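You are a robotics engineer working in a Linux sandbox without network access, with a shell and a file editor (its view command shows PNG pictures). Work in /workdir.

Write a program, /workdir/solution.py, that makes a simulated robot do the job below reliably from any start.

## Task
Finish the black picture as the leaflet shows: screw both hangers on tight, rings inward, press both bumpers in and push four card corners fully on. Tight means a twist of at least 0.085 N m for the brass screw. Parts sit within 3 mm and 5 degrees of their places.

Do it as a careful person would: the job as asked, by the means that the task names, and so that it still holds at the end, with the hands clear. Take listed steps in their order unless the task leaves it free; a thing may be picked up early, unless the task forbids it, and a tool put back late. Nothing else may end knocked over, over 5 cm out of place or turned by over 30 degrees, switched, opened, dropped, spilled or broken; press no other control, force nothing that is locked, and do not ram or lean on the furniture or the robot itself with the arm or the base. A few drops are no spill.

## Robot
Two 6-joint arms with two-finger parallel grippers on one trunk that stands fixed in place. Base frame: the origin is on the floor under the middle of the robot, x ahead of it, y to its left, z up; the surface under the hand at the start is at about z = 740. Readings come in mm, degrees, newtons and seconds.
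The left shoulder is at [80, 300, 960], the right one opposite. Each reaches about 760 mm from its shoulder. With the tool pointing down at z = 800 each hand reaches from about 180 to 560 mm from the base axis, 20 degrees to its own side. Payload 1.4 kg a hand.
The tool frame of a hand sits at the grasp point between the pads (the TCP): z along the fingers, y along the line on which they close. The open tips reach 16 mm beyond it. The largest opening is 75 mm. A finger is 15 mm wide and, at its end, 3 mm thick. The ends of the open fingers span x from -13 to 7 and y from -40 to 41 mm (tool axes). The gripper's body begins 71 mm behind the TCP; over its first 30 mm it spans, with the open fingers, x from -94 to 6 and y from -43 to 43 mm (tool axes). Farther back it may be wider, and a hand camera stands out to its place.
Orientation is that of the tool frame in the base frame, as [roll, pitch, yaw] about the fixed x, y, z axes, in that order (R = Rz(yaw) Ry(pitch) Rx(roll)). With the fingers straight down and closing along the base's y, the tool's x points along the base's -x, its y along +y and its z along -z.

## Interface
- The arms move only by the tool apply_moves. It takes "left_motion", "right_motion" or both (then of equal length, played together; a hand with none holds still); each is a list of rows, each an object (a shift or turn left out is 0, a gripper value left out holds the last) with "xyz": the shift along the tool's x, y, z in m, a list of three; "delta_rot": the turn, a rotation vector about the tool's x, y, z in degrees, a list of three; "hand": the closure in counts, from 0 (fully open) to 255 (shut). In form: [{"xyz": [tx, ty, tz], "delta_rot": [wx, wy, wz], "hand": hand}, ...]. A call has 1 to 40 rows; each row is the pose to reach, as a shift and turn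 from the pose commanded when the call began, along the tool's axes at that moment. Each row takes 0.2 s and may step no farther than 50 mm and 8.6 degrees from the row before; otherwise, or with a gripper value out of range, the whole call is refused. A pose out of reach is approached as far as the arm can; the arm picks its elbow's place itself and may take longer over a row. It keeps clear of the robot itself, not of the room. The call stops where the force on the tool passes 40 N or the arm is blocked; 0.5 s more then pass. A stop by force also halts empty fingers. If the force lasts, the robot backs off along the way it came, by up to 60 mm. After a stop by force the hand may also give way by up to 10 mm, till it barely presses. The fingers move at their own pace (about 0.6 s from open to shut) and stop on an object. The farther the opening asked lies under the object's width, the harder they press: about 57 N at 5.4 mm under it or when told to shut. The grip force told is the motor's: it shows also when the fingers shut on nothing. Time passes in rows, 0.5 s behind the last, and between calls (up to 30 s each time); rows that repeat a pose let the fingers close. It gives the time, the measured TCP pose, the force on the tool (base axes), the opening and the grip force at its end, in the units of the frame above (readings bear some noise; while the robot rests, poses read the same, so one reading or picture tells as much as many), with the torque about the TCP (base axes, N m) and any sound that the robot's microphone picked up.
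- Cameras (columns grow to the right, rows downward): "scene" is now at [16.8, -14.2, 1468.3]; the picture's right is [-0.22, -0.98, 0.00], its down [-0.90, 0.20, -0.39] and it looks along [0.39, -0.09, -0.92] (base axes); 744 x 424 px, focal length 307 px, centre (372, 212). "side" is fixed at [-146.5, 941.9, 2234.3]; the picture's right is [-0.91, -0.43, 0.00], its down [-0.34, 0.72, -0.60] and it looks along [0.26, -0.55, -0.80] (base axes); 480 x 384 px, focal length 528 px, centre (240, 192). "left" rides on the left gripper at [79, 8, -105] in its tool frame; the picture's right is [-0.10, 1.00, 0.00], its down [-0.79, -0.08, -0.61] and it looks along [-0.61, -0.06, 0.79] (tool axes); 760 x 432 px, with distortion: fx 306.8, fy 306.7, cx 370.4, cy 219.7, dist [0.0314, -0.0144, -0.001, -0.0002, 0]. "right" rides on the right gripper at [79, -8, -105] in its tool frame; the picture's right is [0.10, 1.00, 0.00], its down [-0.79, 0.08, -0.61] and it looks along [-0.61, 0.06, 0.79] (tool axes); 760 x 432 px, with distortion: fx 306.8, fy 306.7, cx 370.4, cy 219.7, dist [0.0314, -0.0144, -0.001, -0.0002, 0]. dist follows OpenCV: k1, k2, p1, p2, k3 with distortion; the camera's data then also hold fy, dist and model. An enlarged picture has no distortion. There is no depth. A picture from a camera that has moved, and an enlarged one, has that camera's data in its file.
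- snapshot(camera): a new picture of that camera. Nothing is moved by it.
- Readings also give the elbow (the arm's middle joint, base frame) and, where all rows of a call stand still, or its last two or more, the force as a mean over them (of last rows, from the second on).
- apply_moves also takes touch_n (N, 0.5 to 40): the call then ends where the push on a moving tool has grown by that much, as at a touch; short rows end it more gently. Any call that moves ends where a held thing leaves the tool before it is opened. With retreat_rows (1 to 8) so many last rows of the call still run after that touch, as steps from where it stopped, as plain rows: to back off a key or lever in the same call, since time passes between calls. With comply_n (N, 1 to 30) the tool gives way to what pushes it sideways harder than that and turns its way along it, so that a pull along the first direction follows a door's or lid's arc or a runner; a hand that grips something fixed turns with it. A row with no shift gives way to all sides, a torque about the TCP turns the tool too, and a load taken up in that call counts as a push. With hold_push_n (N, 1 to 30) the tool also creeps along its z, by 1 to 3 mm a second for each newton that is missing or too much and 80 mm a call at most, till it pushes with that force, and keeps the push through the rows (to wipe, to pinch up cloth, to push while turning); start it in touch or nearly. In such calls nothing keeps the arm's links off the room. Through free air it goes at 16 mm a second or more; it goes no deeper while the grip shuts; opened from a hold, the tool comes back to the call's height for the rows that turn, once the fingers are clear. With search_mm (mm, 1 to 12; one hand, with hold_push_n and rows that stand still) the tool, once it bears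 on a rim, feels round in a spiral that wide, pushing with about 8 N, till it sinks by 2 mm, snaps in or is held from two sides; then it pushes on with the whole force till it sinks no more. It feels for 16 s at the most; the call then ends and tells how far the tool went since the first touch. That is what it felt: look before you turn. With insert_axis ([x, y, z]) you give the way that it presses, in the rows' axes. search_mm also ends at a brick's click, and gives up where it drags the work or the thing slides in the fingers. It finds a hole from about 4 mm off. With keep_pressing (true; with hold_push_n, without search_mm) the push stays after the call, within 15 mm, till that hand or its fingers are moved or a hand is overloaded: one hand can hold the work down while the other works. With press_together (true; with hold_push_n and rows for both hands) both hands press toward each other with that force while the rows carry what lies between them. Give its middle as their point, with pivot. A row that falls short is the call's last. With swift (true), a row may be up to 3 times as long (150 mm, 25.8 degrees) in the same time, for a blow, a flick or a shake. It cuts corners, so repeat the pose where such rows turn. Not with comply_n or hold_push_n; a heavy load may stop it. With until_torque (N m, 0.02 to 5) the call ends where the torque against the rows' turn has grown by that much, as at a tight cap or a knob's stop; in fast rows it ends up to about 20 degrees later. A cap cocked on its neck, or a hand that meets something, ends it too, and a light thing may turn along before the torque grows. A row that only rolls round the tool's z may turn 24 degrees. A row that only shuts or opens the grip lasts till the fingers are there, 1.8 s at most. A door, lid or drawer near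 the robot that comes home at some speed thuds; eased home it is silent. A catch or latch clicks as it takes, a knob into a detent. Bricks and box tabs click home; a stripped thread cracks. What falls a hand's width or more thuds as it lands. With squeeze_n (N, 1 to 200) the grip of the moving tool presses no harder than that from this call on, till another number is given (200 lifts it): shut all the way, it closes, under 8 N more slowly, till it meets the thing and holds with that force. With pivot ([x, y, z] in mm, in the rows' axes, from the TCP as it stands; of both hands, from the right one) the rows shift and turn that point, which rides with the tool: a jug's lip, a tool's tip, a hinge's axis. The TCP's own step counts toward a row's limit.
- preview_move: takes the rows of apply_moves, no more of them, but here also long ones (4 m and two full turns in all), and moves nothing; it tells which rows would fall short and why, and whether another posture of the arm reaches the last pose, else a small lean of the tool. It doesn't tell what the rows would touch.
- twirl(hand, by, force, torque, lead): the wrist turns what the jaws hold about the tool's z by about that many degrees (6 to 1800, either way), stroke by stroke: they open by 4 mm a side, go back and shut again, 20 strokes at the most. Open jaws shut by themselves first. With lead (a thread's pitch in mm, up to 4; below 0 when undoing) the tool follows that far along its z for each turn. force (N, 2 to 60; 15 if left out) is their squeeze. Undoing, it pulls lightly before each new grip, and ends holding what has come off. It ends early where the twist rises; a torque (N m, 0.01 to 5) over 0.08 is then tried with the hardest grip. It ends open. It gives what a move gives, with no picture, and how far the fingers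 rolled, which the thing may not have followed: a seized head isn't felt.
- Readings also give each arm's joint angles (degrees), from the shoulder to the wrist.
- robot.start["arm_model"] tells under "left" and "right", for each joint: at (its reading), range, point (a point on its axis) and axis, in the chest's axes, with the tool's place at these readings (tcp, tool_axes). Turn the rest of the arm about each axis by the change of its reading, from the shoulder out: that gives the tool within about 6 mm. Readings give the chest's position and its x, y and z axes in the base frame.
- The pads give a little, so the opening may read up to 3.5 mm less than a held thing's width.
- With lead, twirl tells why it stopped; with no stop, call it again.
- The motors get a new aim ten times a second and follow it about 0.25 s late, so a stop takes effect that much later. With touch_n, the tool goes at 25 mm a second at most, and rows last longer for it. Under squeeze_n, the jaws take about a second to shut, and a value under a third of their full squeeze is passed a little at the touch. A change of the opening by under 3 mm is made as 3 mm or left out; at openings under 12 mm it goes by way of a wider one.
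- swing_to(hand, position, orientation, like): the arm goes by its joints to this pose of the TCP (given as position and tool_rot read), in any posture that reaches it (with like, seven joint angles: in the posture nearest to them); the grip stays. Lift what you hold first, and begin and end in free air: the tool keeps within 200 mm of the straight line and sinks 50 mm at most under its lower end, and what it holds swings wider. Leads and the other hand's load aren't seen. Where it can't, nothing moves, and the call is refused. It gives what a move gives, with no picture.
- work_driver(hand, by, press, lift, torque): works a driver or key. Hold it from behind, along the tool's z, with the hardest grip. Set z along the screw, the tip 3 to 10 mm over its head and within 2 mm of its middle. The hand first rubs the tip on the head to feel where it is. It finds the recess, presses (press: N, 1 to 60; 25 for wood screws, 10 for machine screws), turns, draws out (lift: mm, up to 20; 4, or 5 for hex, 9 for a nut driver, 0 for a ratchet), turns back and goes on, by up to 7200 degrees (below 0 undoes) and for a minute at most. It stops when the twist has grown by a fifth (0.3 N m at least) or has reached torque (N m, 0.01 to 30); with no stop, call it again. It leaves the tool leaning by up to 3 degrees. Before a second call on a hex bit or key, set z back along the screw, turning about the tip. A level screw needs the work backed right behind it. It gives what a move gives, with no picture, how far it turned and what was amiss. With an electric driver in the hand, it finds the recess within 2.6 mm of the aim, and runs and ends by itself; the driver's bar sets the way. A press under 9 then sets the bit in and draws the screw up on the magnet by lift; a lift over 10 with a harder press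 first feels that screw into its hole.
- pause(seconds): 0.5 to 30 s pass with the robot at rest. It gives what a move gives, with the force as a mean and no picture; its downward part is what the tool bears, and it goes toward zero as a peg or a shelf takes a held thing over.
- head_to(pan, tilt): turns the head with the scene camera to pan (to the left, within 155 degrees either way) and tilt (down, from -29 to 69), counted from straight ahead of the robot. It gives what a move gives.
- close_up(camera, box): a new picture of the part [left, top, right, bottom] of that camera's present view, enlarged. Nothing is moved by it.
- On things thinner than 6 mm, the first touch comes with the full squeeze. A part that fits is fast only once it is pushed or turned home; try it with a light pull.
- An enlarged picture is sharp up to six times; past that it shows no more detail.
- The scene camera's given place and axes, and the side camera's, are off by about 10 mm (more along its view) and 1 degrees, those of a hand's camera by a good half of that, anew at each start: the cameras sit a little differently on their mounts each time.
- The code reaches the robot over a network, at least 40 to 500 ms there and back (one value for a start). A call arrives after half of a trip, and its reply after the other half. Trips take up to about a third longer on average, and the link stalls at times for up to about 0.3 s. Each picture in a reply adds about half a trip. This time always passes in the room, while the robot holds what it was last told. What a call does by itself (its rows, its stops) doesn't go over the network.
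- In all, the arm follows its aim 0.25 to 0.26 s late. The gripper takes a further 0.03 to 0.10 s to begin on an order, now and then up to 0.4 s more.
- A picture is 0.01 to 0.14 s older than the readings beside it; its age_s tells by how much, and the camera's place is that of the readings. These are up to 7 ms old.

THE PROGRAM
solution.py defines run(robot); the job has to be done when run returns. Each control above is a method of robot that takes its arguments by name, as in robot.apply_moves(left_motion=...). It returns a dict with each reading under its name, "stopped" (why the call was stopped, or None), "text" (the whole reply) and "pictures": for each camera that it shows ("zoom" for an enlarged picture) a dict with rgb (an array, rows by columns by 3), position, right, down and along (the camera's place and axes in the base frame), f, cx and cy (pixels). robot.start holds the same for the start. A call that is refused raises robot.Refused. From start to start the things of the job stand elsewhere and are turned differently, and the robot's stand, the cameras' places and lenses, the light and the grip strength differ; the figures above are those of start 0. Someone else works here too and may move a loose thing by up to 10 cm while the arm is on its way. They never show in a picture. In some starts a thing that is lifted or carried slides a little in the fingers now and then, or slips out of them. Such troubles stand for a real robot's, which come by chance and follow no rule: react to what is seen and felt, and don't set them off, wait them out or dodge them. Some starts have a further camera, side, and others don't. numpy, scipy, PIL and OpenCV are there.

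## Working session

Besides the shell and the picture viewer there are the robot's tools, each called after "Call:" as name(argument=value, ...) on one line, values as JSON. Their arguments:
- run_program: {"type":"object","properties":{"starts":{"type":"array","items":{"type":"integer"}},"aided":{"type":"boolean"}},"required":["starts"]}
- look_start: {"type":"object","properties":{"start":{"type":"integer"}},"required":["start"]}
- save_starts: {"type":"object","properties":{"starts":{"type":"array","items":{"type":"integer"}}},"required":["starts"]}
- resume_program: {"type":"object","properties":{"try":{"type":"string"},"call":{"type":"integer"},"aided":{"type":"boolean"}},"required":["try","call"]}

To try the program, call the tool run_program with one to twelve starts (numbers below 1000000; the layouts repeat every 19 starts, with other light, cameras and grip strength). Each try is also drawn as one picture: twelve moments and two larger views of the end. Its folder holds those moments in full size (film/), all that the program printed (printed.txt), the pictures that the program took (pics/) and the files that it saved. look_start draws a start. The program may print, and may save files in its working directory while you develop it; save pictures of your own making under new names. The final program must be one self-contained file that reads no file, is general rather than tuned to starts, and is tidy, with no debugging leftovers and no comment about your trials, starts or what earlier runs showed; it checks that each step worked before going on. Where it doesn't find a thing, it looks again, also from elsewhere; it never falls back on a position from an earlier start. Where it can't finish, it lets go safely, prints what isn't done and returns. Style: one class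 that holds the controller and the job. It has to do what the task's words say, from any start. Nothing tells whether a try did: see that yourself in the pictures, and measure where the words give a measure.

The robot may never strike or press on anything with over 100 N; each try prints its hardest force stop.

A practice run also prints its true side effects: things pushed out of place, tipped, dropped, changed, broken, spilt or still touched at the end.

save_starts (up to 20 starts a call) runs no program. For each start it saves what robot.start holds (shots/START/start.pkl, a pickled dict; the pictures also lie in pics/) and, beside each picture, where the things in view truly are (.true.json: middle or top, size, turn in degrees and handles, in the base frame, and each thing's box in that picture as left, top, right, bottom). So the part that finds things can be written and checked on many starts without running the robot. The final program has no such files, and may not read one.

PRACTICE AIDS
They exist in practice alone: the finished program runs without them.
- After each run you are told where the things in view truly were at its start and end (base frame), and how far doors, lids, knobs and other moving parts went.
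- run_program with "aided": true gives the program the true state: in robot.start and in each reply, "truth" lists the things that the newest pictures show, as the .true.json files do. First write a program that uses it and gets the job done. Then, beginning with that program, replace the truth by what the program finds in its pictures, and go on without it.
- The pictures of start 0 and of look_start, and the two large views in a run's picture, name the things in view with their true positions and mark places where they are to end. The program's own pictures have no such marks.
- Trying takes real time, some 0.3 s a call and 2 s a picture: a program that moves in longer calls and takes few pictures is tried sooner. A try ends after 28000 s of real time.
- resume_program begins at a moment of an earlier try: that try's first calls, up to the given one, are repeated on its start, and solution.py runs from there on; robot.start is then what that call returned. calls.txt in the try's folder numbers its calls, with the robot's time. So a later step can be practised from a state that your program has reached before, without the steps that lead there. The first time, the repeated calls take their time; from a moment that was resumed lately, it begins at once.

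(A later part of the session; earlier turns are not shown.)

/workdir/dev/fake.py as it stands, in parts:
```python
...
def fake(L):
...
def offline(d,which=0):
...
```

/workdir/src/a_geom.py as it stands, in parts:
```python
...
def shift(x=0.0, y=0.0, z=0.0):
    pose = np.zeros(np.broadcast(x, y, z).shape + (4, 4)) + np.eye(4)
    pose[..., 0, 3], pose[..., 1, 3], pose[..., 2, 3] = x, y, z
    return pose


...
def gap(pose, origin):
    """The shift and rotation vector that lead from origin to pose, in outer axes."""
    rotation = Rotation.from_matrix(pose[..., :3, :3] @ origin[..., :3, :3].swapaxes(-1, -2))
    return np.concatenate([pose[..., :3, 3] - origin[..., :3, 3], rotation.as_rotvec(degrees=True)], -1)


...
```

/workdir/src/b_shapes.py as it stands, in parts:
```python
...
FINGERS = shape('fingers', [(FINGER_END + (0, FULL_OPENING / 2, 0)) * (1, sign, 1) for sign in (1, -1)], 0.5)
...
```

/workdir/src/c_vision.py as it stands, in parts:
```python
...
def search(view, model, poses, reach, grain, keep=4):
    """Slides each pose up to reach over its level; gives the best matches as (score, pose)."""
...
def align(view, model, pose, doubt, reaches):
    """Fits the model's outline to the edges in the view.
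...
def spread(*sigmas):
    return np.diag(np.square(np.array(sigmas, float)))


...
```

```bash
cd /workdir && cat > lg <<'E'
#!/bin/bash
# lg run from to
sed -n "${2:-1},${3:-\$}p" /workdir/runs/$1/out.txt | grep -v "^   spot\|^== check\|^TROUBLE" | sed -E 's/([0-9]\.[0-9])[0-9]+([] ])/\1\2/g; s/\. / /g; s/\.\]/]/g; s/\[ +/[/g; s/ +\]/]/g' | tr -s ' ' | cut -c1-170
E
chmod +x lg; sed -i 's/s\/(\[0-9\]\\.\[0-9\])\[0-9\]+(\[\] \])\/\\1\\2\/g; /:a; s\/(\\[[^]]*[0-9]\\.[0-9])[0-9]+\/\\1\/; ta; /' lg; ./lg 033_start17 1 215; tail -1 runs/033_start17/out.txt;  python3 show.py '033_start4' 4 .5 15:31
```

```text
 board 0.61 0.96 750.2
 board 0.65 0.95 750.3
STEP mount_hanger left screw # 38 86.7
move left hanger right 21.6 25.0 0.74 # 38 86.7
 first left hanger [3.2 -5.5 0.3 0.5 1.3 -1.3] 0.63 v 22
 see left hanger [-0.4 1.2 1.6 -0.4 -0.2 1.1] 0.52 1.0 v 23
 see left hanger [-0.2 -0.4 -0.5 -0.3 -0.5 0.3] 0.51 1.0 v 24
 pinch 0.3 4 w 22.1 [0.3 0.0 0.0 -0.1 -0.1 -0.0]
 held [-0.5 0.4 -0.7 -0.6 -0.1 -0.1] 0.31 SLID 0.52 0.94 22.1 v 25
 held [-0.0 -0.2 -0.0 0.3 -0.4 0.2] 0.66 0.66 0.94 22.1 v 26
 picture [-2.1 0.9 -0.1 -0.0 0 0.0] 0.84 0.46 v 27
 hole [0.0 -0.1 -0.0 0 0.0 -0.0] 0.7 0.14
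 lowered 0.72 2 [0.4 -0.3 -0.5 -0.2 0.0 -0.3]
 slid 0.56 7
 TRUE [-0.7 -0.2 -0.3] yaw -90.0 tilt 0
 see left hanger [0.4 -0.9 0 0.0 0.0 0.5] 0.54 1.0 v 29
 OFFSET left hanger [0.4 -0.9 0 0.0 0.0 0.5]
 TRUE [-0.7 -0.2 -0.3] yaw -90.0 tilt 0
move left screw right 9 -30.0 1.16 # 67 131.1
 first left screw [2.5 0.4 1.4 0.3 0.3 1.2] 0.83 v 30
 see left screw [-0.6 -2.1 2.0 0.1 -0.3 0.4] 0.83 1.0 v 31
 see left screw [-0.0 -0.3 0.3 -0.0 -0.0 0.5] 0.8 1.0 v 32
 pinch 0.52 1 w 7.9 [-0.2 -0.0 -0.6 -0.1 0.1 -0.4]
 held [0.2 -0.4 0.1 2.3 -0.1 -0.0] 0.77 0.77 0.8 7.9 v 33
 held [0.0 0.0 -0.0 -0.1 0.1 0.0] 0.74 0.74 0.81 7.9 v 34
 picture [-2.4 0.2 -0.0 -0.0 0.1 -0.0] 0.91 0.3 v 35
 see left hanger [-1.1 0.0 0.0 0.1 0.0 -0.2] 0.67 1.0 v 36
 OFFSET left hanger [-0.7 -0.8 0.0 0.2 0.1 0.2]
 TRUE [-0.7 -0.2 -0.3] yaw -90.0 tilt 0
 lowered 0.62 13 [1.0 1.2 -0.0 0.2 -0.4 0.0]
 TRUE [-0.7 0.7 2] yaw -66.0 tilt 1
 held [0.0 0.0 -0.0 -0.0 -0.2 -0] 0.63 0.63 0.8 7.9 v 37
 tried [1.9 1.6 2.6] 3.637970725042779
 TRUE [0.2 1.7 2] yaw -66.0 tilt 1
 see left hanger [0.1 1.3 0.0 0.2 -0.0 0.2] 0.62 1.0 v 38
 OFFSET left hanger [0.3 0.4 0.0 0.4 0.1 0.5]
 TRUE [-0.7 -0.2 -0.3] yaw -90.0 tilt 0
 lowered 0.13 14 [0.1 0.0 -2.4 -0.1 -0.0 -0.1]
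 TRUE [-0.7 0.7 0] yaw -66.0 tilt 0
 held [0.0 0.0 -0.0 -0.1 -0.3 0.0] 0.61 0.61 0.79 7.9 v 39
 tried [0.3 0.3 0.2] 0.49110291017988367
 TRUE [-0.7 0.7 0] yaw -67.0 tilt 0
 see left hanger [0.6 0.2 0 0.1 0.0 0.4] 0.64 0.84 v 40
 OFFSET left hanger [0.9 0.6 0.0 0.6 0.1 0.9]
 TRUE [-0.7 0.7 -0.3] yaw -89.0 tilt 0
 see left screw [1.1 0.7 0.0 0.7 -0.3 -0.0] 0.77 0.63 v 41
 OFFSET left screw [1.1 0.7 0.0 0.7 -0.3 -0]
 TRUE [-0.7 0.7 0] yaw -67.0 tilt 0
STEP mount_hanger right screw # 119 200.0
move right hanger right 21.6 -15.0 1.14 relay # 119 200.0
 first right hanger [3.7 -2.8 -1.6 -0.5 -0.2 0.2] 0.69 v 42
 see right hanger [0.1 0.1 1.1 -0.3 -1 0.4] 0.64 1.0 v 43
 see right hanger [0.1 0.2 -0.2 -0.1 -0.4 0.3] 0.68 1.0 v 44
 pinch 0.8 2 w 22.1 [0.4 0.1 -0.2 -0.2 -0.2 -0.2]
 held [0.0 0.0 -0.1 0.2 -0.1 -0.0] 0.65 0.65 0.95 22.1 v 45
 held [-0.0 0.0 -0.1 -0.3 -0.0 -0.1] 0.64 0.64 0.95 22.1 v 46
 lowered 1.09 2 [-0.3 -0.4 0.3 -0.1 0.0 -0.0]
move right hanger right 21.6 -15.0 1.23 # 136 231.5
 first right hanger [-5.4 7.6 13.0 -51.1 -29.6 -1.2] 0.63 v 47
move right hanger right 14.4 -70.0 1.23 relay # 138 238.2
 first right hanger [-2.0 1.9 0.4 -2.4 -0.7 1.2] 0.75 v 48
 see right hanger [0.3 -0.1 -0.4 0.9 0.6 0.7] 0.63 1.0 v 49
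 see right hanger [-1.0 1.1 -0.7 1.0 0.2 -0.3] 0.61 1.0 v 50
 pinch 0.84 5 w 14.4 [1.3 -0.0 1.0 0.3 0.2 -0.1]
 held [0.1 0.0 0.3 0.0 -0.5 -0.0] 0.65 0.65 0.59 14.4 v 51
 held [-0.1 0.0 0.1 -0.0 0.1 0.0] 0.74 0.74 0.59 14.4 v 52
 lowered 0.55 1 [-0.5 0.0 -0.5 0.0 -0.0 -0.0]
move right hanger right 14.4 -70.0 1.25 relay # 157 268.3
 first right hanger [-1.5 -0.8 -0.6 -0.1 0.1 0.0] 0.75 v 53
 see right hanger [1.1 1.3 -1.5 -0.0 -0.1 -0.3] 0.66 1.0 v 54
 see right hanger [0.7 0.5 -0.5 0.4 0.3 0.6] 0.61 1.0 v 55
 pinch 0.41 1 w 14.4 [-1.0 0.0 -3.2 -0.2 -0.2 -0.3]
 held [0.1 0.0 0.3 0.3 -0.0 0.1] 0.66 0.66 0.58 14.4 v 56
 held [-0.0 0.0 0.1 0.3 -0.3 0.2] 0.64 0.64 0.58 14.4 v 57
 lowered 0.55 1 [0.7 1.1 0.4 0.1 0.0 -0.0]
move right hanger right 14.4 -70.0 1.25 relay # 172 292.4
 first right hanger [1.3 1.3 0.1 -1.8 0.7 -0.3] 0.74 v 58
 see right hanger [0.6 1.5 -1.4 1.5 -1 0.0] 0.66 1.0 v 59
 see right hanger [-0.2 -0.1 -0.7 0.8 -0.7 0.0] 0.58 1.0 v 60
 pinch 0.47 3 w 14.4 [-0.5 -0.0 -0.6 0.1 -0.4 -0.3]
 held [-0.4 0.1 -0.1 -0.3 -0.5 0] 0.58 0.58 0.6 14.4 v 61
 held [-0.0 0.0 0.0 -0.2 0 -0.1] 0.6 0.6 0.62 14.4 v 62
 lowered 1.45 2 [-0.7 -1.0 -0.1 -0.3 0.2 -0.0]
move right hanger right 14.4 -70.0 1.25 relay # 190 318.8
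 first right hanger [-1.1 -1.4 0.3 -1.5 1.4 -0.9] 0.73 v 63
 see right hanger [0.8 -1.2 0.6 -0.2 -0.1 0.3] 0.51 1.0 v 64
 see right hanger [0.3 1.5 -1.7 1.6 -0.8 0.1] 0.6 1.0 v 65
 pinch 0.99 6 w 14.4 [-0.5 0 1.9 -0.0 -0.4 -0.0]
 held [-2.6 0.3 0.2 0.3 -0.9 -1.4] 0.28 SLID 0.7 0.64 14.4 v 66
 held [0 0 0 -0.1 -0.1 -0.3] 0.7 0.7 0.64 14.4 v 67
 lowered 0.66 1 [-0.2 -0.3 -0.9 0.1 -0.0 -0.1]
move right hanger right 14.4 -70.0 1.25 relay # 210 348.0
 first right hanger [-2.1 -1.7 -0.1 -0.2 -0.0 0.6] 0.72 v 68
 see right hanger [0.9 0.8 -1.5 0.1 0.1 -0.1] 0.66 1.0 v 69
 see right hanger [0.1 0.9 -0.9 -0.0 -0.1 -0.3] 0.61 1.0 v 70
 pinch 0.76 1 w 14.4 [-1.3 -0.0 -1.3 0.2 -0.4 0.2]
 held [-0.2 0.1 -0.1 -0.5 -1.2 0] 0.51 0.51 0.6 14.4 v 71
 held [0.0 -0.0 0.0 0.1 -0.3 0.2] 0.57 0.57 0.59 14.4 v 72
 lowered 0.33 1 [0.5 -0.3 -0.2 0.1 -0.2 -0.0]
right screw: the hanger does not come to lie as needed
 track [-0.0 0.2 -0 0 -0 0.2] 0.97 0.93 v 73
 review left hanger [-1.2 -0.3 -0 -0.0 0 -0.4] 0.69 0.8 v 74
 review right hanger [0.4 -0.5 0 -0.0 0 -3.7] 0.6 1.0 v 75
 review left screw [-0.8 -0.4 -0 0 -0.0 -0.0] 0.8 0.29 v 76
 review right screw [0.0 -0.0 0 0 -0.0 -0.0] 0.78 1.0 v 77
 review left bumper [0.0 0.0 0 0.0 -0.0 0.0] 0.81 1.0 v 78
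 review right bumper [-0 -0.0 0 0.0 -0.0 -0.0] 0.75 1.0 v 79
 review upper left corner [-0.0 -0.0 -0 0.0 -0 0.0] 0.89 1.0 v 80
 review upper right corner [0 -0.0 -0.0 0.0 0.0 0.0] 0.86 1.0 v 81
 review lower left corner [0 -0.0 -0.0 0.0 0.0 0.0] 0.85 1.0 v 82
 review lower right corner [-0.0 -0.0 -0 -0.0 -0 -0.0] 0.85 1.0 v 83
STEP mount_hanger right screw # 237 376.4
move right hanger left 14.4 -15.0 0.44 relay # 237 376.4
 first right hanger [-2.3 -1.2 0.3 0.3 -0.0 1.8] 0.79 v 84
 see right hanger [-0.2 -0.8 0.6 -0.5 0.6 -1.0] 0.62 1.0 v 85
 see right hanger [1.0 0.9 0.1 0.0 -0.6 1.4] 0.6 1.0 v 86
 pinch 0.67 4 w 14.6 [-0.5 0.0 -1.2 -0.2 0.2 0.1]
 held [0.2 -0.0 -0.0 1.0 -0.2 -0.1] 0.56 0.56 0.83 14.6 v 87
 held [0.0 0.0 -0.0 -0.4 0.3 -0.1] 0.62 0.62 0.83 14.6 v 88
 lowered 1.35 4 [0.8 -0.8 0.5 -0.2 -0.1 -0.0]
move right hanger left 21.6 20.0 1.16 # 258 421.2
 first right hanger [1.4 -1.3 1.0 -0.3 0.3 -1.0] 0.68 v 89
 see right hanger [0.2 0.2 -0.3 -0.3 -0.4 0.9] 0.55 1.0 v 90
 see right hanger [-0.0 -0.0 0.3 -0.1 -0.0 0.2] 0.58 1.0 v 91
 pinch 0.79 5 w 21.8 [-0.2 0 0.6 -0.0 -0.0 0.1]
 held [0.3 -0.2 0.1 0.1 -0.0 0.2] 0.54 0.54 0.92 21.8 v 92
 held [-0.1 0.0 -0.0 0.1 -0.1 -0.1] 0.52 0.52 0.92 21.8 v 93
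 picture [0.2 -0.8 0.2 -0.0 -0.0 -0.0] 0.82 0.48 v 94
 hole [-0.3 0.0 0.0 -0 -0.0 -0] 0.61 0.12
 lowered 0.6 3 [1.0 -1.2 0.6 -0.1 0.0 -0.0]
 slid 0.36 4
 TRUE [0.2 0.2 0.7] yaw 90.0 tilt 1
 see right hanger [0.3 -0.9 -0 0.0 -0.0 0.2] 0.52 1.0 v 96
 OFFSET right hanger [0.3 -0.9 -0 0.0 -0.0 0.2]
 TRUE [0.2 0.2 -0.3] yaw 90.0 tilt 0
move right screw right 9 -50.0 0.93 relay # 286 457.4
 first right screw [10.6 3.1 0.4 -0.6 -0.3 -1.5] 0.61 v 97
 see right screw [-8.4 -13.2 -0.2 0.0 -0.0 0.2] 0.12 1.0 v 98
right screw: the screw is not where it was
 track [0 -0.0 -0 -0 0 -0.0] 0.97 0.86 v 99
 review left hanger [-0.1 0.2 0 0.0 -0.0 0.7] 0.7 0.81 v 100
 review right hanger [0.1 1.0 -0 -0.0 0.0 -0.7] 0.79 1.0 v 101
 review left screw [-0.8 -0.4 -0 0 -0.0 -0.0] 0.79 0.29 v 102
 review left bumper [0.0 -0 0 0.0 -0.0 0.2] 0.82 1.0 v 103
 review right bumper [-0 0 0 0.0 -0.0 0.0] 0.75 1.0 v 104
 review upper left corner [0.0 0 -0 0.0 -0 -0.0] 0.89 1.0 v 105
 review upper right corner [-0 0.0 -0.0 0.0 0.0 0.0] 0.86 1.0 v 106
 review lower left corner [0 0.0 -0.0 0.0 0.0 -0.0] 0.85 1.0 v 107
 review lower right corner [0.0 -0.0 -0 -0.0 -0 0.0] 0.85 1.0 v 108
STEP tighten left screw # 303 477.4
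 driver [-1.3 1.3 1.6 -0.2 -0.0 0.3] 0.78 v 110 -55.0
 driver [-1.4 -0.0 0.7 -0.0 0.0 -0.1] 0.77 v 111 -55.0
 tip [4.0 -0.2 2.6] screw [-0.7 -0.4 -0.5] sight [0.5 0.1 -0.8] [0.7, 0.7] v 112
 tip [5.2 -0.0 0.1] screw [-2.1 0.0 -0.0] sight [0 -0.9 -0.4] [0.4, 0.6] v 113
 tip [5.1 -0.1 0.3] screw [-1.9 -0.4 0.8] sight [0 -0.9 -0.4] [0.5, 0.6] v 114
 over err [0.4 0.3 2.4 0.0 -0.0 -0.0] F [0.9 1.8 -2.7] w 41.8 # 327
 TRUTH brass screw [35 86 7] -67.0 0 
 TRUTH driver shaft [33 87 18] None None -0.0 [-0.0, 0.0, 1.0]
 9 err [-1.6 -2 -6.5 -0.2 0.3 -0.1] F [1 0.8 3.2] w 41.8 # 329
 TRUTH driver shaft [35 86 13] None None -61.9 [-0.0, 0.0, 1.0]
 9 err [-1.5 -2.0 -7.3 -0.2 0.3 -0.1] F [2 2.1 4.6] w 41.8 # 330
 TRUTH driver shaft [35 86 12] None None -172.3 [-0.0, 0.0, 1.0]
 9 err [-1.7 -2.0 -7.6 -0.3 0.3 -0.1] F [1.2 1.6 4.9] w 41.8 # 331
 TRUTH driver shaft [35 86 12] None None -301.2 [-0.0, 0.0, 1.0]
 11 err [-2.8 -1.9 -11.1 -0.3 0.4 0.0] F [2 2.2 4] w 41.8 # 332
 TRUTH driver shaft [34 86 9] None None -686.8 [-0.0, 0.0, 1.0]
 11 err [-2.8 -2.3 -12.5 -0.3 0.3 -0] F [2 2.1 5] w 41.8 # 333
 TRUTH driver shaft [34 86 7] None None -1043.7 [-0.0, 0.0, 1.0]
 11 err [-2.5 -2.2 -13.8 -0.3 0.3 0.1] F [1.9 2.5 5.3] w 41.8 # 334
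 TRUTH driver shaft [34 86 6] None None -1326.1 [-0.0, 0.0, 1.0]
 11 err [-2.6 -2.8 -15.6 -0.2 0.3 0.0] F [1 0.8 4.3] w 41.8 # 335
 TRUTH driver shaft [34 86 5] None None -1641.7 [-0.0, 0.0, 1.0]
 11 err [-2.6 -2.5 -16.8 -0.3 0.4 0.0] F [1 2 5.5] w 41.8 # 336
 TRUTH driver shaft [34 86 4] None None -1924.6 [-0.0, 0.0, 1.0]
 11 err [-2.9 -2.8 -17.9 -0.3 0.5 0.0] F [1.4 1.3 5.5] w 41.8 # 337
 TRUTH driver shaft [34 86 2] None None -2191.7 [-0.0, 0.0, 1.0]
 >> #338 heard: click
 11 err [-2.2 -3.1 -18.1 -0.8 -0.1 1.7] F [0.4 0.7 7.8] w 41.8 # 338
 TRUTH driver shaft [34 86 2] None None -2237.2 [-0.0, 0.0, 1.0]
 >> #340 heard: click
 TRUTH strap hanger [34.3 72.7 32] -97.0 6 
 TRUTH strap hanger [33.8 -78.4 19] 83.0 6 
 TRUTH brass screw [35.1 82.9 19] -118.0 6 
STEP tighten right screw # 340 560.2
 tip [0.0 -0.0 0.0] screw [-0.0 0.0 -0.0] sight [0.4 -0.3 -0.8] [0.0, 0.7] v 115
 tip [-0.0 0.2 -0.4] screw [0.0 -0.2 0.4] sight [0.5 -0.6 -0.4] [0.0, 0.8] v 116
 tip [0.3 0.2 0.0] screw [-0.3 -0.2 -0.0] sight [0.5 -0.6 -0.4] [0.0, 0.8] v 117
 tip [0.3 0.5 -0.4] screw [-0.3 -0.5 0.4] sight [0.5 -0.6 -0.4] [0.0, 0.8] v 118
right screw: the screw and the bit are not seen
wall 2473.5739731788635 cpu 212.497770367 views 390
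```

View /tmp/m.png

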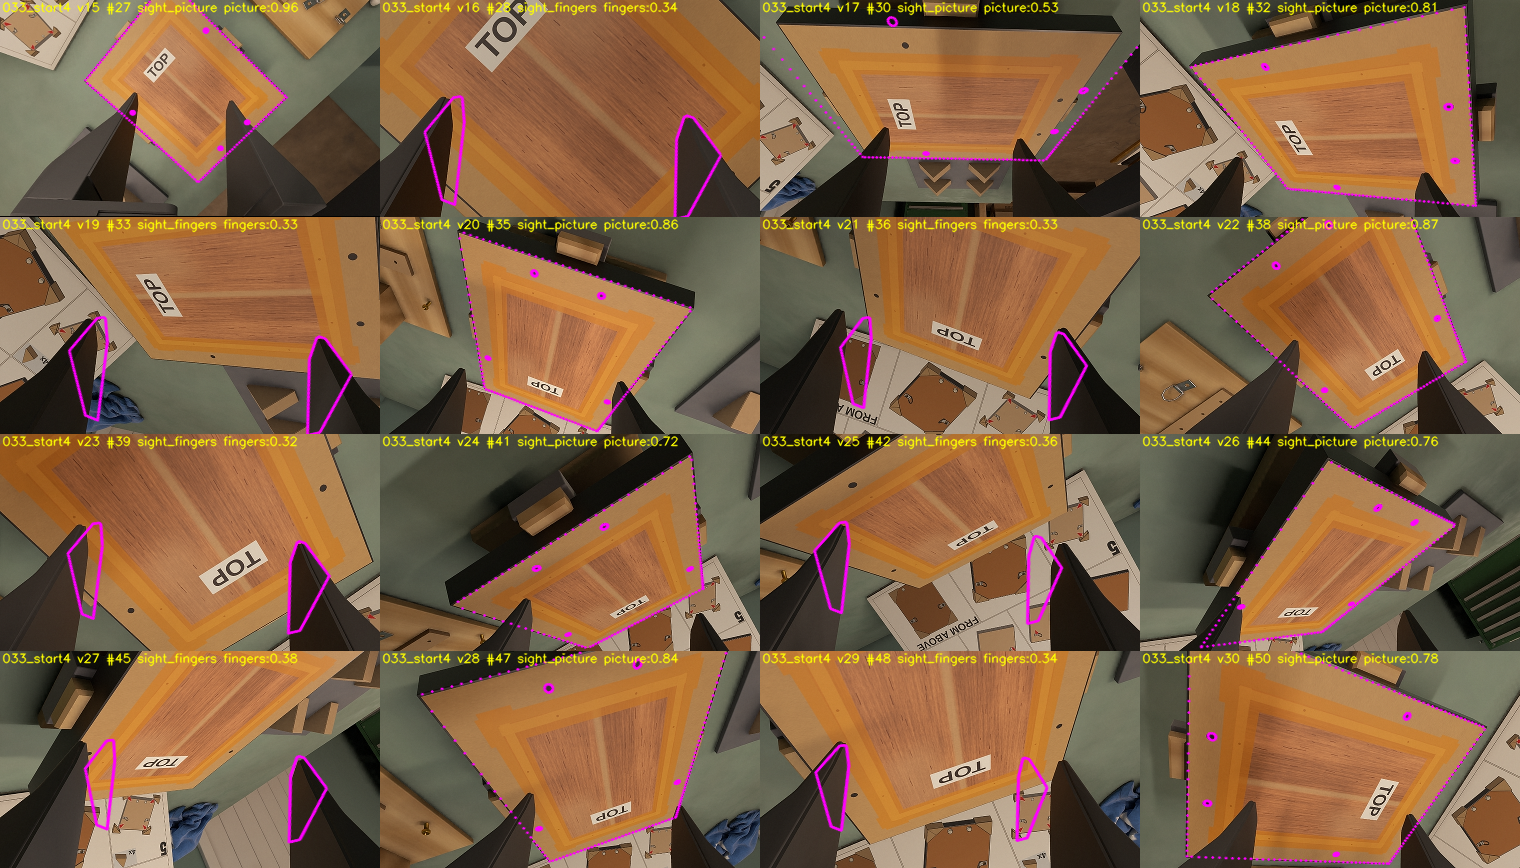

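```bash
cd /workdir && cat > lg <<'E'
#!/usr/bin/env python3
# lg run from to [all]
import sys,re
L=open(f'/workdir/runs/{sys.argv[1]}/out.txt').read().split('\n');a=int(sys.argv[2]) if len(sys.argv)>2 else 1;b=int(sys.argv[3]) if len(sys.argv)>3 else len(L)
for n,l in list(enumerate(L,1))[a-1:b]:
    w=l.split()
    if not w or w[0] in ('==','TROUBLE'): continue
    if 'all' not in sys.argv:
        if w[0] in('spot','board'): continue
        if w[0] in ('see','held','review','track','picture','hole','first','driver','pinch') and ']' in l:
            g=[abs(float(x)) for x in l[l.index('[')+1:l.index(']')].split()];r=l[l.index(']')+1:].split()
            if max(g[:3])<(8 if w[0]=='first' else 3.5) and max(g[3:])<6 and (not r or float(r[0])>.48) and 'SLID' not in l: continue
    l=re.sub(r'\[([^\]]*)\]',lambda m:'['+' '.join(f'{float(x):.1f}'.replace('.0','').replace('-0 ','0 ') if abs(float(x))>=.05 else '0' for x in m[1].replace(',',' ').split())+']' if re.fullmatch(r'[-\d\s.,e+]*',m[1]) else m[0],l)
    print((f'{n}:' if w[0] in('STEP','move') else '')+re.sub(r'(\d\.\d\d)\d+',r'\1',' '.join(l.split()))[:190])
E
./lg 033_start17 245 | grep -v FINAL | head -150; cat > dev/t40.py <<'E'
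exec(open('/workdir/dev/fake.py').read())
job,G=offline('033_start4');arm=job.arms[0];print(arm.faults,job.arms[1].faults)
for i in (16,19,23):
    view=G(i);view.pose,view.hidden[:]=arm.mount,0
    for s,start in search(view,FINGERS,[shift(z=z) for z in np.arange(-30.0,31,1.5)],30,.5,3):
        f=align(view,FINGERS,start,spread(8,8,8,1,1,1),(8,5,3,2));print(i,round(s,2),start[:3,3],gap(f.pose,np.eye(4)),f.score)
E
python3 dev/t40.py
```

```text
lowered 2.87 7 [1.6 2.7 4 1.4 -0.9 0.3]
>> #398 right hand out of reach, approached as far as the arm can: row 1 (row 1: the arm can't take that pose from this posture; short by 0.0 mm and 5.0 degrees)
251:move right hanger right 14.4 -80.0 1.22 relay # 399 689.8
first right hanger [0.2 7.4 -0.1 2 -0.8 -0.3] 0.46 v 139
see right hanger [1.5 8.4 -0.1 -0.1 -0.1 7.5] 0.36 0.4 v 140
right screw: the hanger is not where it was
track [-3 -1.5 0 0 0 -0.7] 0.16 0.9 v 141
track [35.5 0.8 0 0 0 -22.5] 0.42 0.95 v 142
review left hanger [-5.7 -2.3 0 0 0 5] 0.61 1.0 v 143
274:STEP fit_bumper left bumper # 415 707.0
275:move left bumper right 15 0.0 1.18 # 415 707.0
see left bumper [-3 0.6 0 0 0 0.5] 0.15 0.52 v 153
left bumper: the bumper is not where it was
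track [-3 -1.6 0 0 0 -0.7] 0.16 0.91 v 154
track [35.5 0.8 0 0 0 -22.5] 0.41 0.95 v 155
292:STEP fit_bumper left bumper # 431 731.5
293:move left bumper right 15 200.0 0.79 relay # 431 731.5
>> #434 stops so far: 1, the hardest at 40 N
>> #434 stopped in row 7 (right hand): the force on the tool passed its limit at 40 N (the readings are from after the stop); the commanded pose is now the measured one
>> #436 stops so far: 1, the hardest at 40 N
>> #438 stops so far: 1, the hardest at 40 N
>> #439 stops so far: 1, the hardest at 40 N
>> #440 stops so far: 1, the hardest at 40 N
held [2.4 0 -0.4 -0.3 -1.3 -0.1] 0.34 SLID 0.67 0.6 13.2 v 168
>> #442 stops so far: 1, the hardest at 40 N
>> #444 stops so far: 1, the hardest at 40 N
>> #445 stops so far: 1, the hardest at 40 N
>> #446 stops so far: 1, the hardest at 40 N
>> #447 stops so far: 1, the hardest at 40 N
>> #448 stops so far: 1, the hardest at 40 N
>> #449 stops so far: 1, the hardest at 40 N
>> #450 stops so far: 1, the hardest at 40 N
lowered 5.57 6 [3.7 5.4 6.9 2.1 -1.8 0.7]
>> #451 stops so far: 1, the hardest at 40 N
>> #452 stops so far: 1, the hardest at 40 N
317:move left bumper left 15 30.0 0.52 # 452 780.4
>> #453 stops so far: 1, the hardest at 40 N
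>> #454 stops so far: 1, the hardest at 40 N
first left bumper [-2.4 -31.1 -0.1 -0.1 0.1 158] 0.42 v 170
left bumper: the bumper is not where it was
>> #456 stops so far: 1, the hardest at 40 N
track [-3 -1.5 0 0 0 -0.7] 0.17 0.91 v 171
track [35.7 0.9 0 0 0 -22.5] 0.42 0.95 v 172
339:STEP fit_bumper right bumper # 467 798.9
340:move right bumper left 15 30.0 0.57 # 467 798.9
>> #468 stops so far: 1, the hardest at 40 N
first right bumper [-15.4 -27.8 0.2 0 0.3 -160.9] 0.37 v 182
right bumper: the bumper is not where it was
>> #470 stops so far: 1, the hardest at 40 N
track [-3 -1.6 0 0 0 -0.7] 0.17 0.92 v 183
track [35.7 0.9 0 0 0 -22.5] 0.42 0.95 v 184
381:STEP fit_bumper right bumper # 489 821.4
382:move right bumper left 15 30.0 0.55 # 489 821.4
>> #490 stops so far: 1, the hardest at 40 N
first right bumper [-19.5 -26.2 -0.2 -0.3 1.2 -143.9] 0.45 v 202
385:move right bumper right 15 -65.0 0.94 relay # 491 850.9
>> #492 stops so far: 1, the hardest at 40 N
>> #493 stops so far: 1, the hardest at 40 N
first right bumper 0.0 v 203
right bumper: the bumper is not where it was
>> #495 stops so far: 1, the hardest at 40 N
track [-3 -1.5 0 0 0 -0.7] 0.16 0.92 v 204
track [35.6 1 0 0 0 -22.5] 0.42 0.95 v 205
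422:STEP fit_corner upper left corner # 514 869.5
track [-3 -1.6 0 0 0 -0.7] 0.17 0.92 v 223
424:move upper left corner left 27 -20.0 1.09 relay # 515 869.5
>> #516 stops so far: 1, the hardest at 40 N
>> #518 stops so far: 1, the hardest at 40 N
>> #520 stops so far: 1, the hardest at 40 N
>> #522 stops so far: 1, the hardest at 40 N
>> #523 stops so far: 1, the hardest at 40 N
>> #524 stops so far: 1, the hardest at 40 N
>> #525 stops so far: 1, the hardest at 40 N
>> #527 stops so far: 1, the hardest at 40 N
>> #529 stops so far: 1, the hardest at 40 N
>> #530 stops so far: 1, the hardest at 40 N
>> #531 stops so far: 1, the hardest at 40 N
>> #532 stops so far: 1, the hardest at 40 N
>> #533 stops so far: 1, the hardest at 40 N
>> #534 stops so far: 1, the hardest at 40 N
lowered 3.42 5 [3 -3.1 5.1 -2.1 -1.9 -0.8]
>> #535 stops so far: 1, the hardest at 40 N
>> #536 stops so far: 1, the hardest at 40 N
448:move upper left corner left 52 40.0 1.13 # 536 927.0
>> #537 stops so far: 1, the hardest at 40 N
first upper left corner [14.8 -10.8 1.2 -0.1 -2.4 0.1] 0.49 v 229
>> #539 stops so far: 1, the hardest at 40 N
see upper left corner [5.7 -4.5 0 0 0.1 -6.2] 0.46 0.83 v 230
>> #541 stops so far: 1, the hardest at 40 N
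see upper left corner [3.5 -4.4 0.5 0.4 -0.1 -2.7] 0.49 0.86 v 231
>> #543 stops so far: 1, the hardest at 40 N
>> #544 stops so far: 1, the hardest at 40 N
>> #545 stops so far: 1, the hardest at 40 N
>> #546 stops so far: 1, the hardest at 40 N
>> #547 stops so far: 1, the hardest at 40 N
held [2.5 -2.7 1.2 -0.3 5.2 0.5] 0.45 SLID 0.59 0.75 50.6 v 232
>> #549 stops so far: 1, the hardest at 40 N
picture [-0.8 0.1 0.3 0 0 -0.1] 0.2 0.56 v 234
upper left corner: the picture is not where it was
>> #552 stops so far: 1, the hardest at 40 N
>> #553 stops so far: 1, the hardest at 40 N
>> #554 stops so far: 1, the hardest at 40 N
>> #555 stops so far: 1, the hardest at 40 N
>> #556 stops so far: 1, the hardest at 40 N
track [-3 -1.6 0 0 0 -0.7] 0.16 0.92 v 235
track [33.8 -0.1 0 0 0 -21.3] 0.38 0.95 v 236
486:STEP fit_corner upper left corner # 567 963.0
track [-3 -1.5 0 0 0 -0.7] 0.16 0.89 v 246
488:move upper left corner left 52 -25.0 1.02 # 568 963.0
>> #569 stops so far: 1, the hardest at 40 N
>> #571 stops so far: 1, the hardest at 40 N
see upper left corner [8.2 -0.6 0.8 1 0 1.8] 0.55 0.89 v 248
>> #573 stops so far: 1, the hardest at 40 N
>> #575 stops so far: 1, the hardest at 40 N
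>> #576 stops so far: 1, the hardest at 40 N
>> #577 stops so far: 1, the hardest at 40 N
>> #578 stops so far: 1, the hardest at 40 N
held [1.9 1.2 -1.6 1.1 -0.4 1.1] 0.73 SLID 0.87 0.75 51.4 v 250
>> #580 stops so far: 1, the hardest at 40 N
picture [0.1 -0.4 0 0 0 -0.1] 0.08 0.11 v 252
upper left corner: the picture is not where it was
>> #583 stops so far: 1, the hardest at 40 N
>> #584 stops so far: 1, the hardest at 40 N
>> #585 stops so far: 1, the hardest at 40 N
>> #586 stops so far: 1, the hardest at 40 N
>> #587 stops so far: 1, the hardest at 40 N
track [-3 -1.5 0 0 0 -0.7] 0.16 0.91 v 253
track [33.8 -0.2 0 0 0 -21.3] 0.37 0.95 v 254
535:STEP fit_corner upper right corner # 601 1006.8
track [-3 -1.6 0 0 0 -0.7] 0.16 0.89 v 267
537:move upper right corner left 27 -10.0 1.08 relay # 602 1006.8
>> #603 stops so far: 1, the hardest at 40 N
>> #605 stops so far: 1, the hardest at 40 N
>> #607 stops so far: 1, the hardest at 40 N
>> #609 stops so far: 1, the hardest at 40 N
>> #610 stops so far: 1, the hardest at 40 N
>> #611 stops so far: 1, the hardest at 40 N
>> #612 stops so far: 1, the hardest at 40 N
>> #613 stops so far: 1, the hardest at 40 N
>> #614 stops so far: 1, the hardest at 40 N
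held [-2.2 0 1 0 -4.3 0.5] 0.6 SLID 0.87 0.83 25.7 v 271
>> #616 stops so far: 1, the hardest at 40 N
>> #618 stops so far: 1, the hardest at 40 N
>> #619 stops so far: 1, the hardest at 40 N
>> #620 stops so far: 1, the hardest at 40 N
>> #621 stops so far: 1, the hardest at 40 N
>> #622 stops so far: 1, the hardest at 40 N
>> #623 stops so far: 1, the hardest at 40 N
>> #624 stops so far: 1, the hardest at 40 N
>> #625 stops so far: 1, the hardest at 40 N
[ -0.82  -0.02  -0.19   0.55  -0.77  -1.83   0.05   0.05   0.52   0.47  -0.11 -12.22   9.39  -3.89  -0.03  -0.93  -0.03   1.23  -4.42  13.53  -0.48  -0.01  -0.01] [ -0.78   0.85  -0.13  -3.18  -0.97  -1.02   0.04   0.     0.53   0.44  -0.09 -17.71  12.35   0.79   0.08  -1.26  -0.03   4.18   1.78  -4.25   0.22  -0.11   0.29]
16 0.61 [ 12.14  -2.4  -19.5 ] [ 12.21  -2.51 -19.16  -0.05  -0.05  -0.03] 0.08288845384724564
16 0.61 [ 11.07  -2.32 -18.  ] [ 10.54  -2.46 -17.55   0.1   -0.05  -0.11] 0.08639785400172699
16 0.58 [ 12.66  -2.43 -21.  ] [ 12.93  -2.36 -20.77  -0.14   0.04   0.15] 0.08377497581963751
19 0.59 [ 11.59  -2.35 -19.5 ] [ 12.13  -2.51 -19.39  -0.08  -0.19   0.02] 0.08603991689043951
19 0.57 [ 11.07  -2.32 -18.  ] [ 11.02  -2.53 -17.86   0.13   0.15  -0.24] 0.07205755171036843
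19 0.56 [ 12.66  -2.43 -21.  ] [ 12.84  -2.49 -21.13   0.06   0.01   0.01] 0.08649276261256612
23 0.6 [ 12.14  -2.4  -19.5 ] [ 11.55  -2.76 -19.34  -0.15  -0.09  -0.04] 0.08661181017725667
23 0.6 [ 11.07  -2.32 -18.  ] [ 10.42  -3.06 -16.3   -0.06   0.26   0.32] 0.16006666696477137
23 0.57 [ 12.66  -2.43 -21.  ] [ 12.4   -2.48 -21.56   0.17   0.09  -0.09] 0.06871393113114099
```

```bash
cd /workdir; ls; wc -l src/*.py; cat mk.sh; cat lg; cat dev/full.py; cat dev/hook.py; cat sub.py
```

```text
__pycache__
dev
lg
lst.py
mk.sh
mont.py
out.txt
pics
runs
shots
show.py
solution.py
src
start0
sub.py
   183 src/a_geom.py
   161 src/b_shapes.py
   266 src/c_vision.py
   278 src/d_motion.py
   103 src/e_look.py
   112 src/f_survey.py
    93 src/g_plan.py
   201 src/h_handle.py
   136 src/i_find.py
   125 src/j_driver.py
   229 src/k_job.py
    80 src/l_whole.py
  1967 total
#!/bin/bash
cd /workdir; cat src/[a-y]_*.py dev/hook.py "$@" > solution.py; python3 -m py_compile solution.py; date
#!/usr/bin/env python3
# lg run from to [all]
import sys,re
L=open(f'/workdir/runs/{sys.argv[1]}/out.txt').read().split('\n');a=int(sys.argv[2]) if len(sys.argv)>2 else 1;b=int(sys.argv[3]) if len(sys.argv)>3 else len(L)
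for n,l in list(enumerate(L,1))[a-1:b]:
    w=l.split()
    if not w or w[0] in ('==','TROUBLE'): continue
    if 'all' not in sys.argv:
        if w[0] in('spot','board'): continue
        if w[0] in ('see','held','review','track','picture','hole','first','driver','pinch') and ']' in l:
            g=[abs(float(x)) for x in l[l.index('[')+1:l.index(']')].split()];r=l[l.index(']')+1:].split()
            if max(g[:3])<(8 if w[0]=='first' else 3.5) and max(g[3:])<6 and (not r or float(r[0])>.48) and 'SLID' not in l: continue
    l=re.sub(r'\[([^\]]*)\]',lambda m:'['+' '.join(f'{float(x):.1f}'.replace('.0','').replace('-0 ','0 ') if abs(float(x))>=.05 else '0' for x in m[1].replace(',',' ').split())+']' if re.fullmatch(r'[-\d\s.,e+]*',m[1]) else m[0],l)
    print((f'{n}:' if w[0] in('STEP','move') else '')+re.sub(r'(\d\.\d\d)\d+',r'\1',' '.join(l.split()))[:190])
def stages(job,s,b,c): return s*('s' in STAGES),b*('b' in STAGES),c*('c' in STAGES)
def experiment(robot):
    job=PictureFitter(robot)
    try: job.work()
    finally:
        checkpoint(job)
        for p in job.parts: print('FINAL',p.name,None if p.pose is None else job.offset(p),p.setbacks);true_offset(job,p)


import sys, time, pickle, traceback
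np.set_printoptions(precision=2, suppress=True, linewidth=220)
class Spy:
    def __init__(s, robot):
        s._r = robot; s.start = robot.start; s.Refused = robot.Refused; s.n = 0; s.truth = {}; s.clock = robot.start.get('clock', 0); s.things = robot.start.get('truth', [])
    def __getattr__(s, name):
        f = getattr(s._r, name)
        def g(**k):
            r = f(**k); s.n += 1; s.clock = r.get('clock', s.clock)
            if r.get('truth'): s.things = r['truth']
            if name not in ('snapshot', 'close_up'):
                for l in r['text'].split('\n'):
                    if not l.startswith(('left_', 'right_', 'clock', 'chest', 'head', 'left joints', 'right joints')): print(f'   >> #{s.n}', l[:260])
            return r
        return g
VIEWS = []
_look = PictureFitter.look
def look(self, arm=None, points=None):
    v = _look(self, arm, points); v.index = len(VIEWS)
    VIEWS.append(dict(call=self.robot.n, arm=arm and arm.name, pose=v.pose.copy(), tool=self.tool(arm) if arm else None, opening=arm and arm.opening, by=sys._getframe(1).f_code.co_name, fits=[]))
    return v
PictureFitter.look = look
MOVES = []
_send = PictureFitter.send
def send(self, arm, aims, *a, **k):
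    j0, a0 = arm.joints, arm.aim; r = _send(self, arm, aims, *a, **k)
    MOVES.append(dict(call=self.robot.n, side=arm.side, j0=j0, a0=a0, aims=aims, j1=arm.joints, raw=self.reply.get(arm.name + '_joint angles'), by=sys._getframe(2).f_code.co_name)); return r
PictureFitter.send = send
def state(job):
    return {k: v for k, v in job.__dict__.items() if k not in ('robot', 'reply')}
def checkpoint(job, tag=''):
    pickle.dump(state(job), open(f'state_{job.robot.n}.pkl', 'wb')); print(f'== checkpoint {tag} call {job.robot.n} t={job.robot.clock}')
def tell(job, *names):
    for t in job.robot.things:
        if any(n in t['name'] for n in names): print('   truth', t['name'], t['centre'], t.get('yaw'), t.get('tilt'), t.get('now', ''), t.get('axis', ''))
def run(robot):
    out = sys.stdout; sys.stdout = open('out.txt', 'w', buffering=1); t0 = time.time()
    spy = Spy(robot)
    try: experiment(spy)
    except Exception: traceback.print_exc(file=sys.stdout); print('EXC', file=out)
    print('wall', time.time() - t0, 'cpu', time.process_time(), 'views', len(VIEWS))
    pickle.dump(VIEWS, open('views.pkl', 'wb')); pickle.dump(MOVES, open('moves.pkl', 'wb'))
def draw(view, items, name=None, scale=1, crop=False):
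    im=cv2.resize(np.clip(view.image,0,255).astype(np.uint8),None,fx=scale,fy=scale,interpolation=cv2.INTER_CUBIC)
    for model,pose in items:
        pts,n,_=outline(view,model,pose)
        for u in (project(view,carry(pose,pts))+.5)*scale-.5:
            if abs(u).max()<1e4: cv2.circle(im,(int(u[0]*16),int(u[1]*16)),12,(255,0,255),-1,cv2.LINE_AA,4)
    if name: cv2.imwrite(name,im[:,:,::-1])
    return im
_align = align
def align(view, model, *a, **k):
    f = _align(view, model, *a, **k)
    if getattr(view, 'index', 1e9) < len(VIEWS): VIEWS[view.index]['fits'].append((model.name, inverse(view.pose) @ f.pose, f.score))
    return f
def resume(robot, path, call=None):
    job = PictureFitter.__new__(PictureFitter); job.robot = robot
    job.__dict__.update(pickle.load(open('/workdir/runs/' + path, 'rb')))
    M = {m.name: m for m in globals().values() if isinstance(m, Record) and hasattr(m, 'pieces')}
    for p in job.parts + [job.driver]:
        if hasattr(p, 'model'): p.model = M[p.model.name]
    for a in job.arms: a.__dict__.setdefault('weight', 0)
    job.__dict__.setdefault('random',np.random.default_rng(0))
    robot.n = call or int(path.split('_')[-1][:-4])
    job.take_in(robot.pause(seconds=0.5))
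    return job
def report(job,arm):
    print(arm.name,'faults',arm.faults,'stiction',arm.stiction)
    for s in arm.sightings: print('   ',s.joints,gap(job.tool(arm,s.joints,None,s.slack)@job.camera(arm)@s.seen,s.place))
    if arm.finger_sighting: print('   fingers',gap(job.camera(arm)@arm.finger_sighting.seen,np.eye(4)))
KINDS={'corner protector':CORNER,'strap hanger':HANGER,'brass screw':SCREW,'wall bumper':BUMPER}
FRAMES=[(350,-66),(500,-66),(550,-66),(550,34),(500,-116),(550,-66),(350,-116),(500,-16),(450,-166),(500,-66),(400,-16),(400,-66),(400,-66),(400,-166),(450,-16),(500,-116),(400,-16),(400,34),(350,-66)]
def true_parts(job,layout,things=None):
    import glob,json
    G=job.picture@inverse(shift(*FRAMES[layout],824));job.gauge=G
    T=things or {(t['name'],tuple(t['centre'])):t for f in glob.glob(f'/workdir/shots/{layout}/pics/*.true.json') for t in json.load(open(f))['things']}.values()
    job.parts=[]
    for t in sorted(T,key=lambda t:(t['name'],t['centre'])):
        if t['name'] in KINDS:
            m=KINDS[t['name']];R=turn('z',t['yaw'])@turn('y',0 if m is CORNER else t['tilt'])
            p=shift(*t['centre'])@R@shift(*{'corner':(0,0,-3.5),'hanger':(-10,0,-11.3),'screw':(0,0,-8),'bumper':(0,0,-7.8)}[m.name])
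            job.parts.append(Record(name=f'{m.name} {sum(q.model is m for q in job.parts)}',model=m,pose=G@p,done=False,setbacks=0,relays=0))
    return {p.name:p for p in job.parts}
def truth(job,*names):
    F=(inverse(job.gauge)@job.picture)[:3,3]
    for t in job.robot.things:
        if any(n in t['name'] for n in names) and norm(t['centre'][:2]-F[:2])<190: print('   TRUTH',t['name'][-12:],t['centre']-F,t.get('yaw'),t.get('tilt'),t.get('now',''),t.get('axis',''),t['pivot']-F if 'pivot' in t else '')
NAMES={v.name:k for k,v in KINDS.items()}
MID={'corner':(0,0,3.5),'hanger':(10,0,11.3),'screw':(0,0,8),'bumper':(0,0,7.8)}
def frame_of(job):
    t=[t for t in job.robot.things if 'black picture' in t['name']]
    if t: job.F=shift(*t[0]['centre'][:2],824)@turn('z',(t[0]['yaw']+45)%90-45)
    return getattr(job,'F',None)
def true_offset(job,part):
    if not job.robot.things: return
    F=frame_of(job);goal=carry(part.seat,MID[part.model.name]);T=[t for t in job.robot.things if t['name']==NAMES[part.model.name]]
    if T and F is not None:
        t=min(T,key=lambda t:norm(carry(inverse(F),t['centre'])-goal));print('      TRUE',carry(inverse(F),t['centre'])-goal,'yaw',t['yaw'],'tilt',t['tilt'])
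def truth(job,*names):
    F=frame_of(job)
    for t in job.robot.things:
        if F is not None and any(n in t['name'] for n in names) and norm(t['centre'][:2]-F[:2,3])<190: print('      TRUTH',t['name'][-12:],carry(inverse(F),t.get('pivot',t['centre'])),t.get('yaw'),t.get('tilt'),t.get('now',''),t.get('axis',''))
def where(job,arm,T,pt,tag=''):
    print('  ',tag,'err',gap(job.tool(arm)@shift(*pt),T@shift(*pt)),'F',arm.force,'w',arm.opening,'#',job.robot.n)
def sub(f,a,b,n=1):
    import glob
    f=glob.glob(f'/workdir/src/{f}_*.py')[0] if len(f)==1 else f
    s=open(f).read();a in s or print("!!! NOT FOUND",f,a[:70]);open(f,'w').write(s.replace(a,b,n))
def put(f,name,text):
    """replace method/function by name"""
    import glob,re
    f=glob.glob(f'/workdir/src/{f}_*.py')[0];L=open(f).read().split('\n')
    i=[k for k,l in enumerate(L) if re.match(r'\s*def '+name+r'\(',l)][0];ind=len(L[i])-len(L[i].lstrip())
    j=i+1
    while j<len(L) and (not L[j].strip() or len(L[j])-len(L[j].lstrip())>ind): j+=1
    while not L[j-1].strip(): j-=1
    if L[i-1].strip().startswith('@'): i-=1
    L[i:j+(not text)]=text.strip('\n').split('\n') if text else []
    open(f,'w').write('\n'.join(L))
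```

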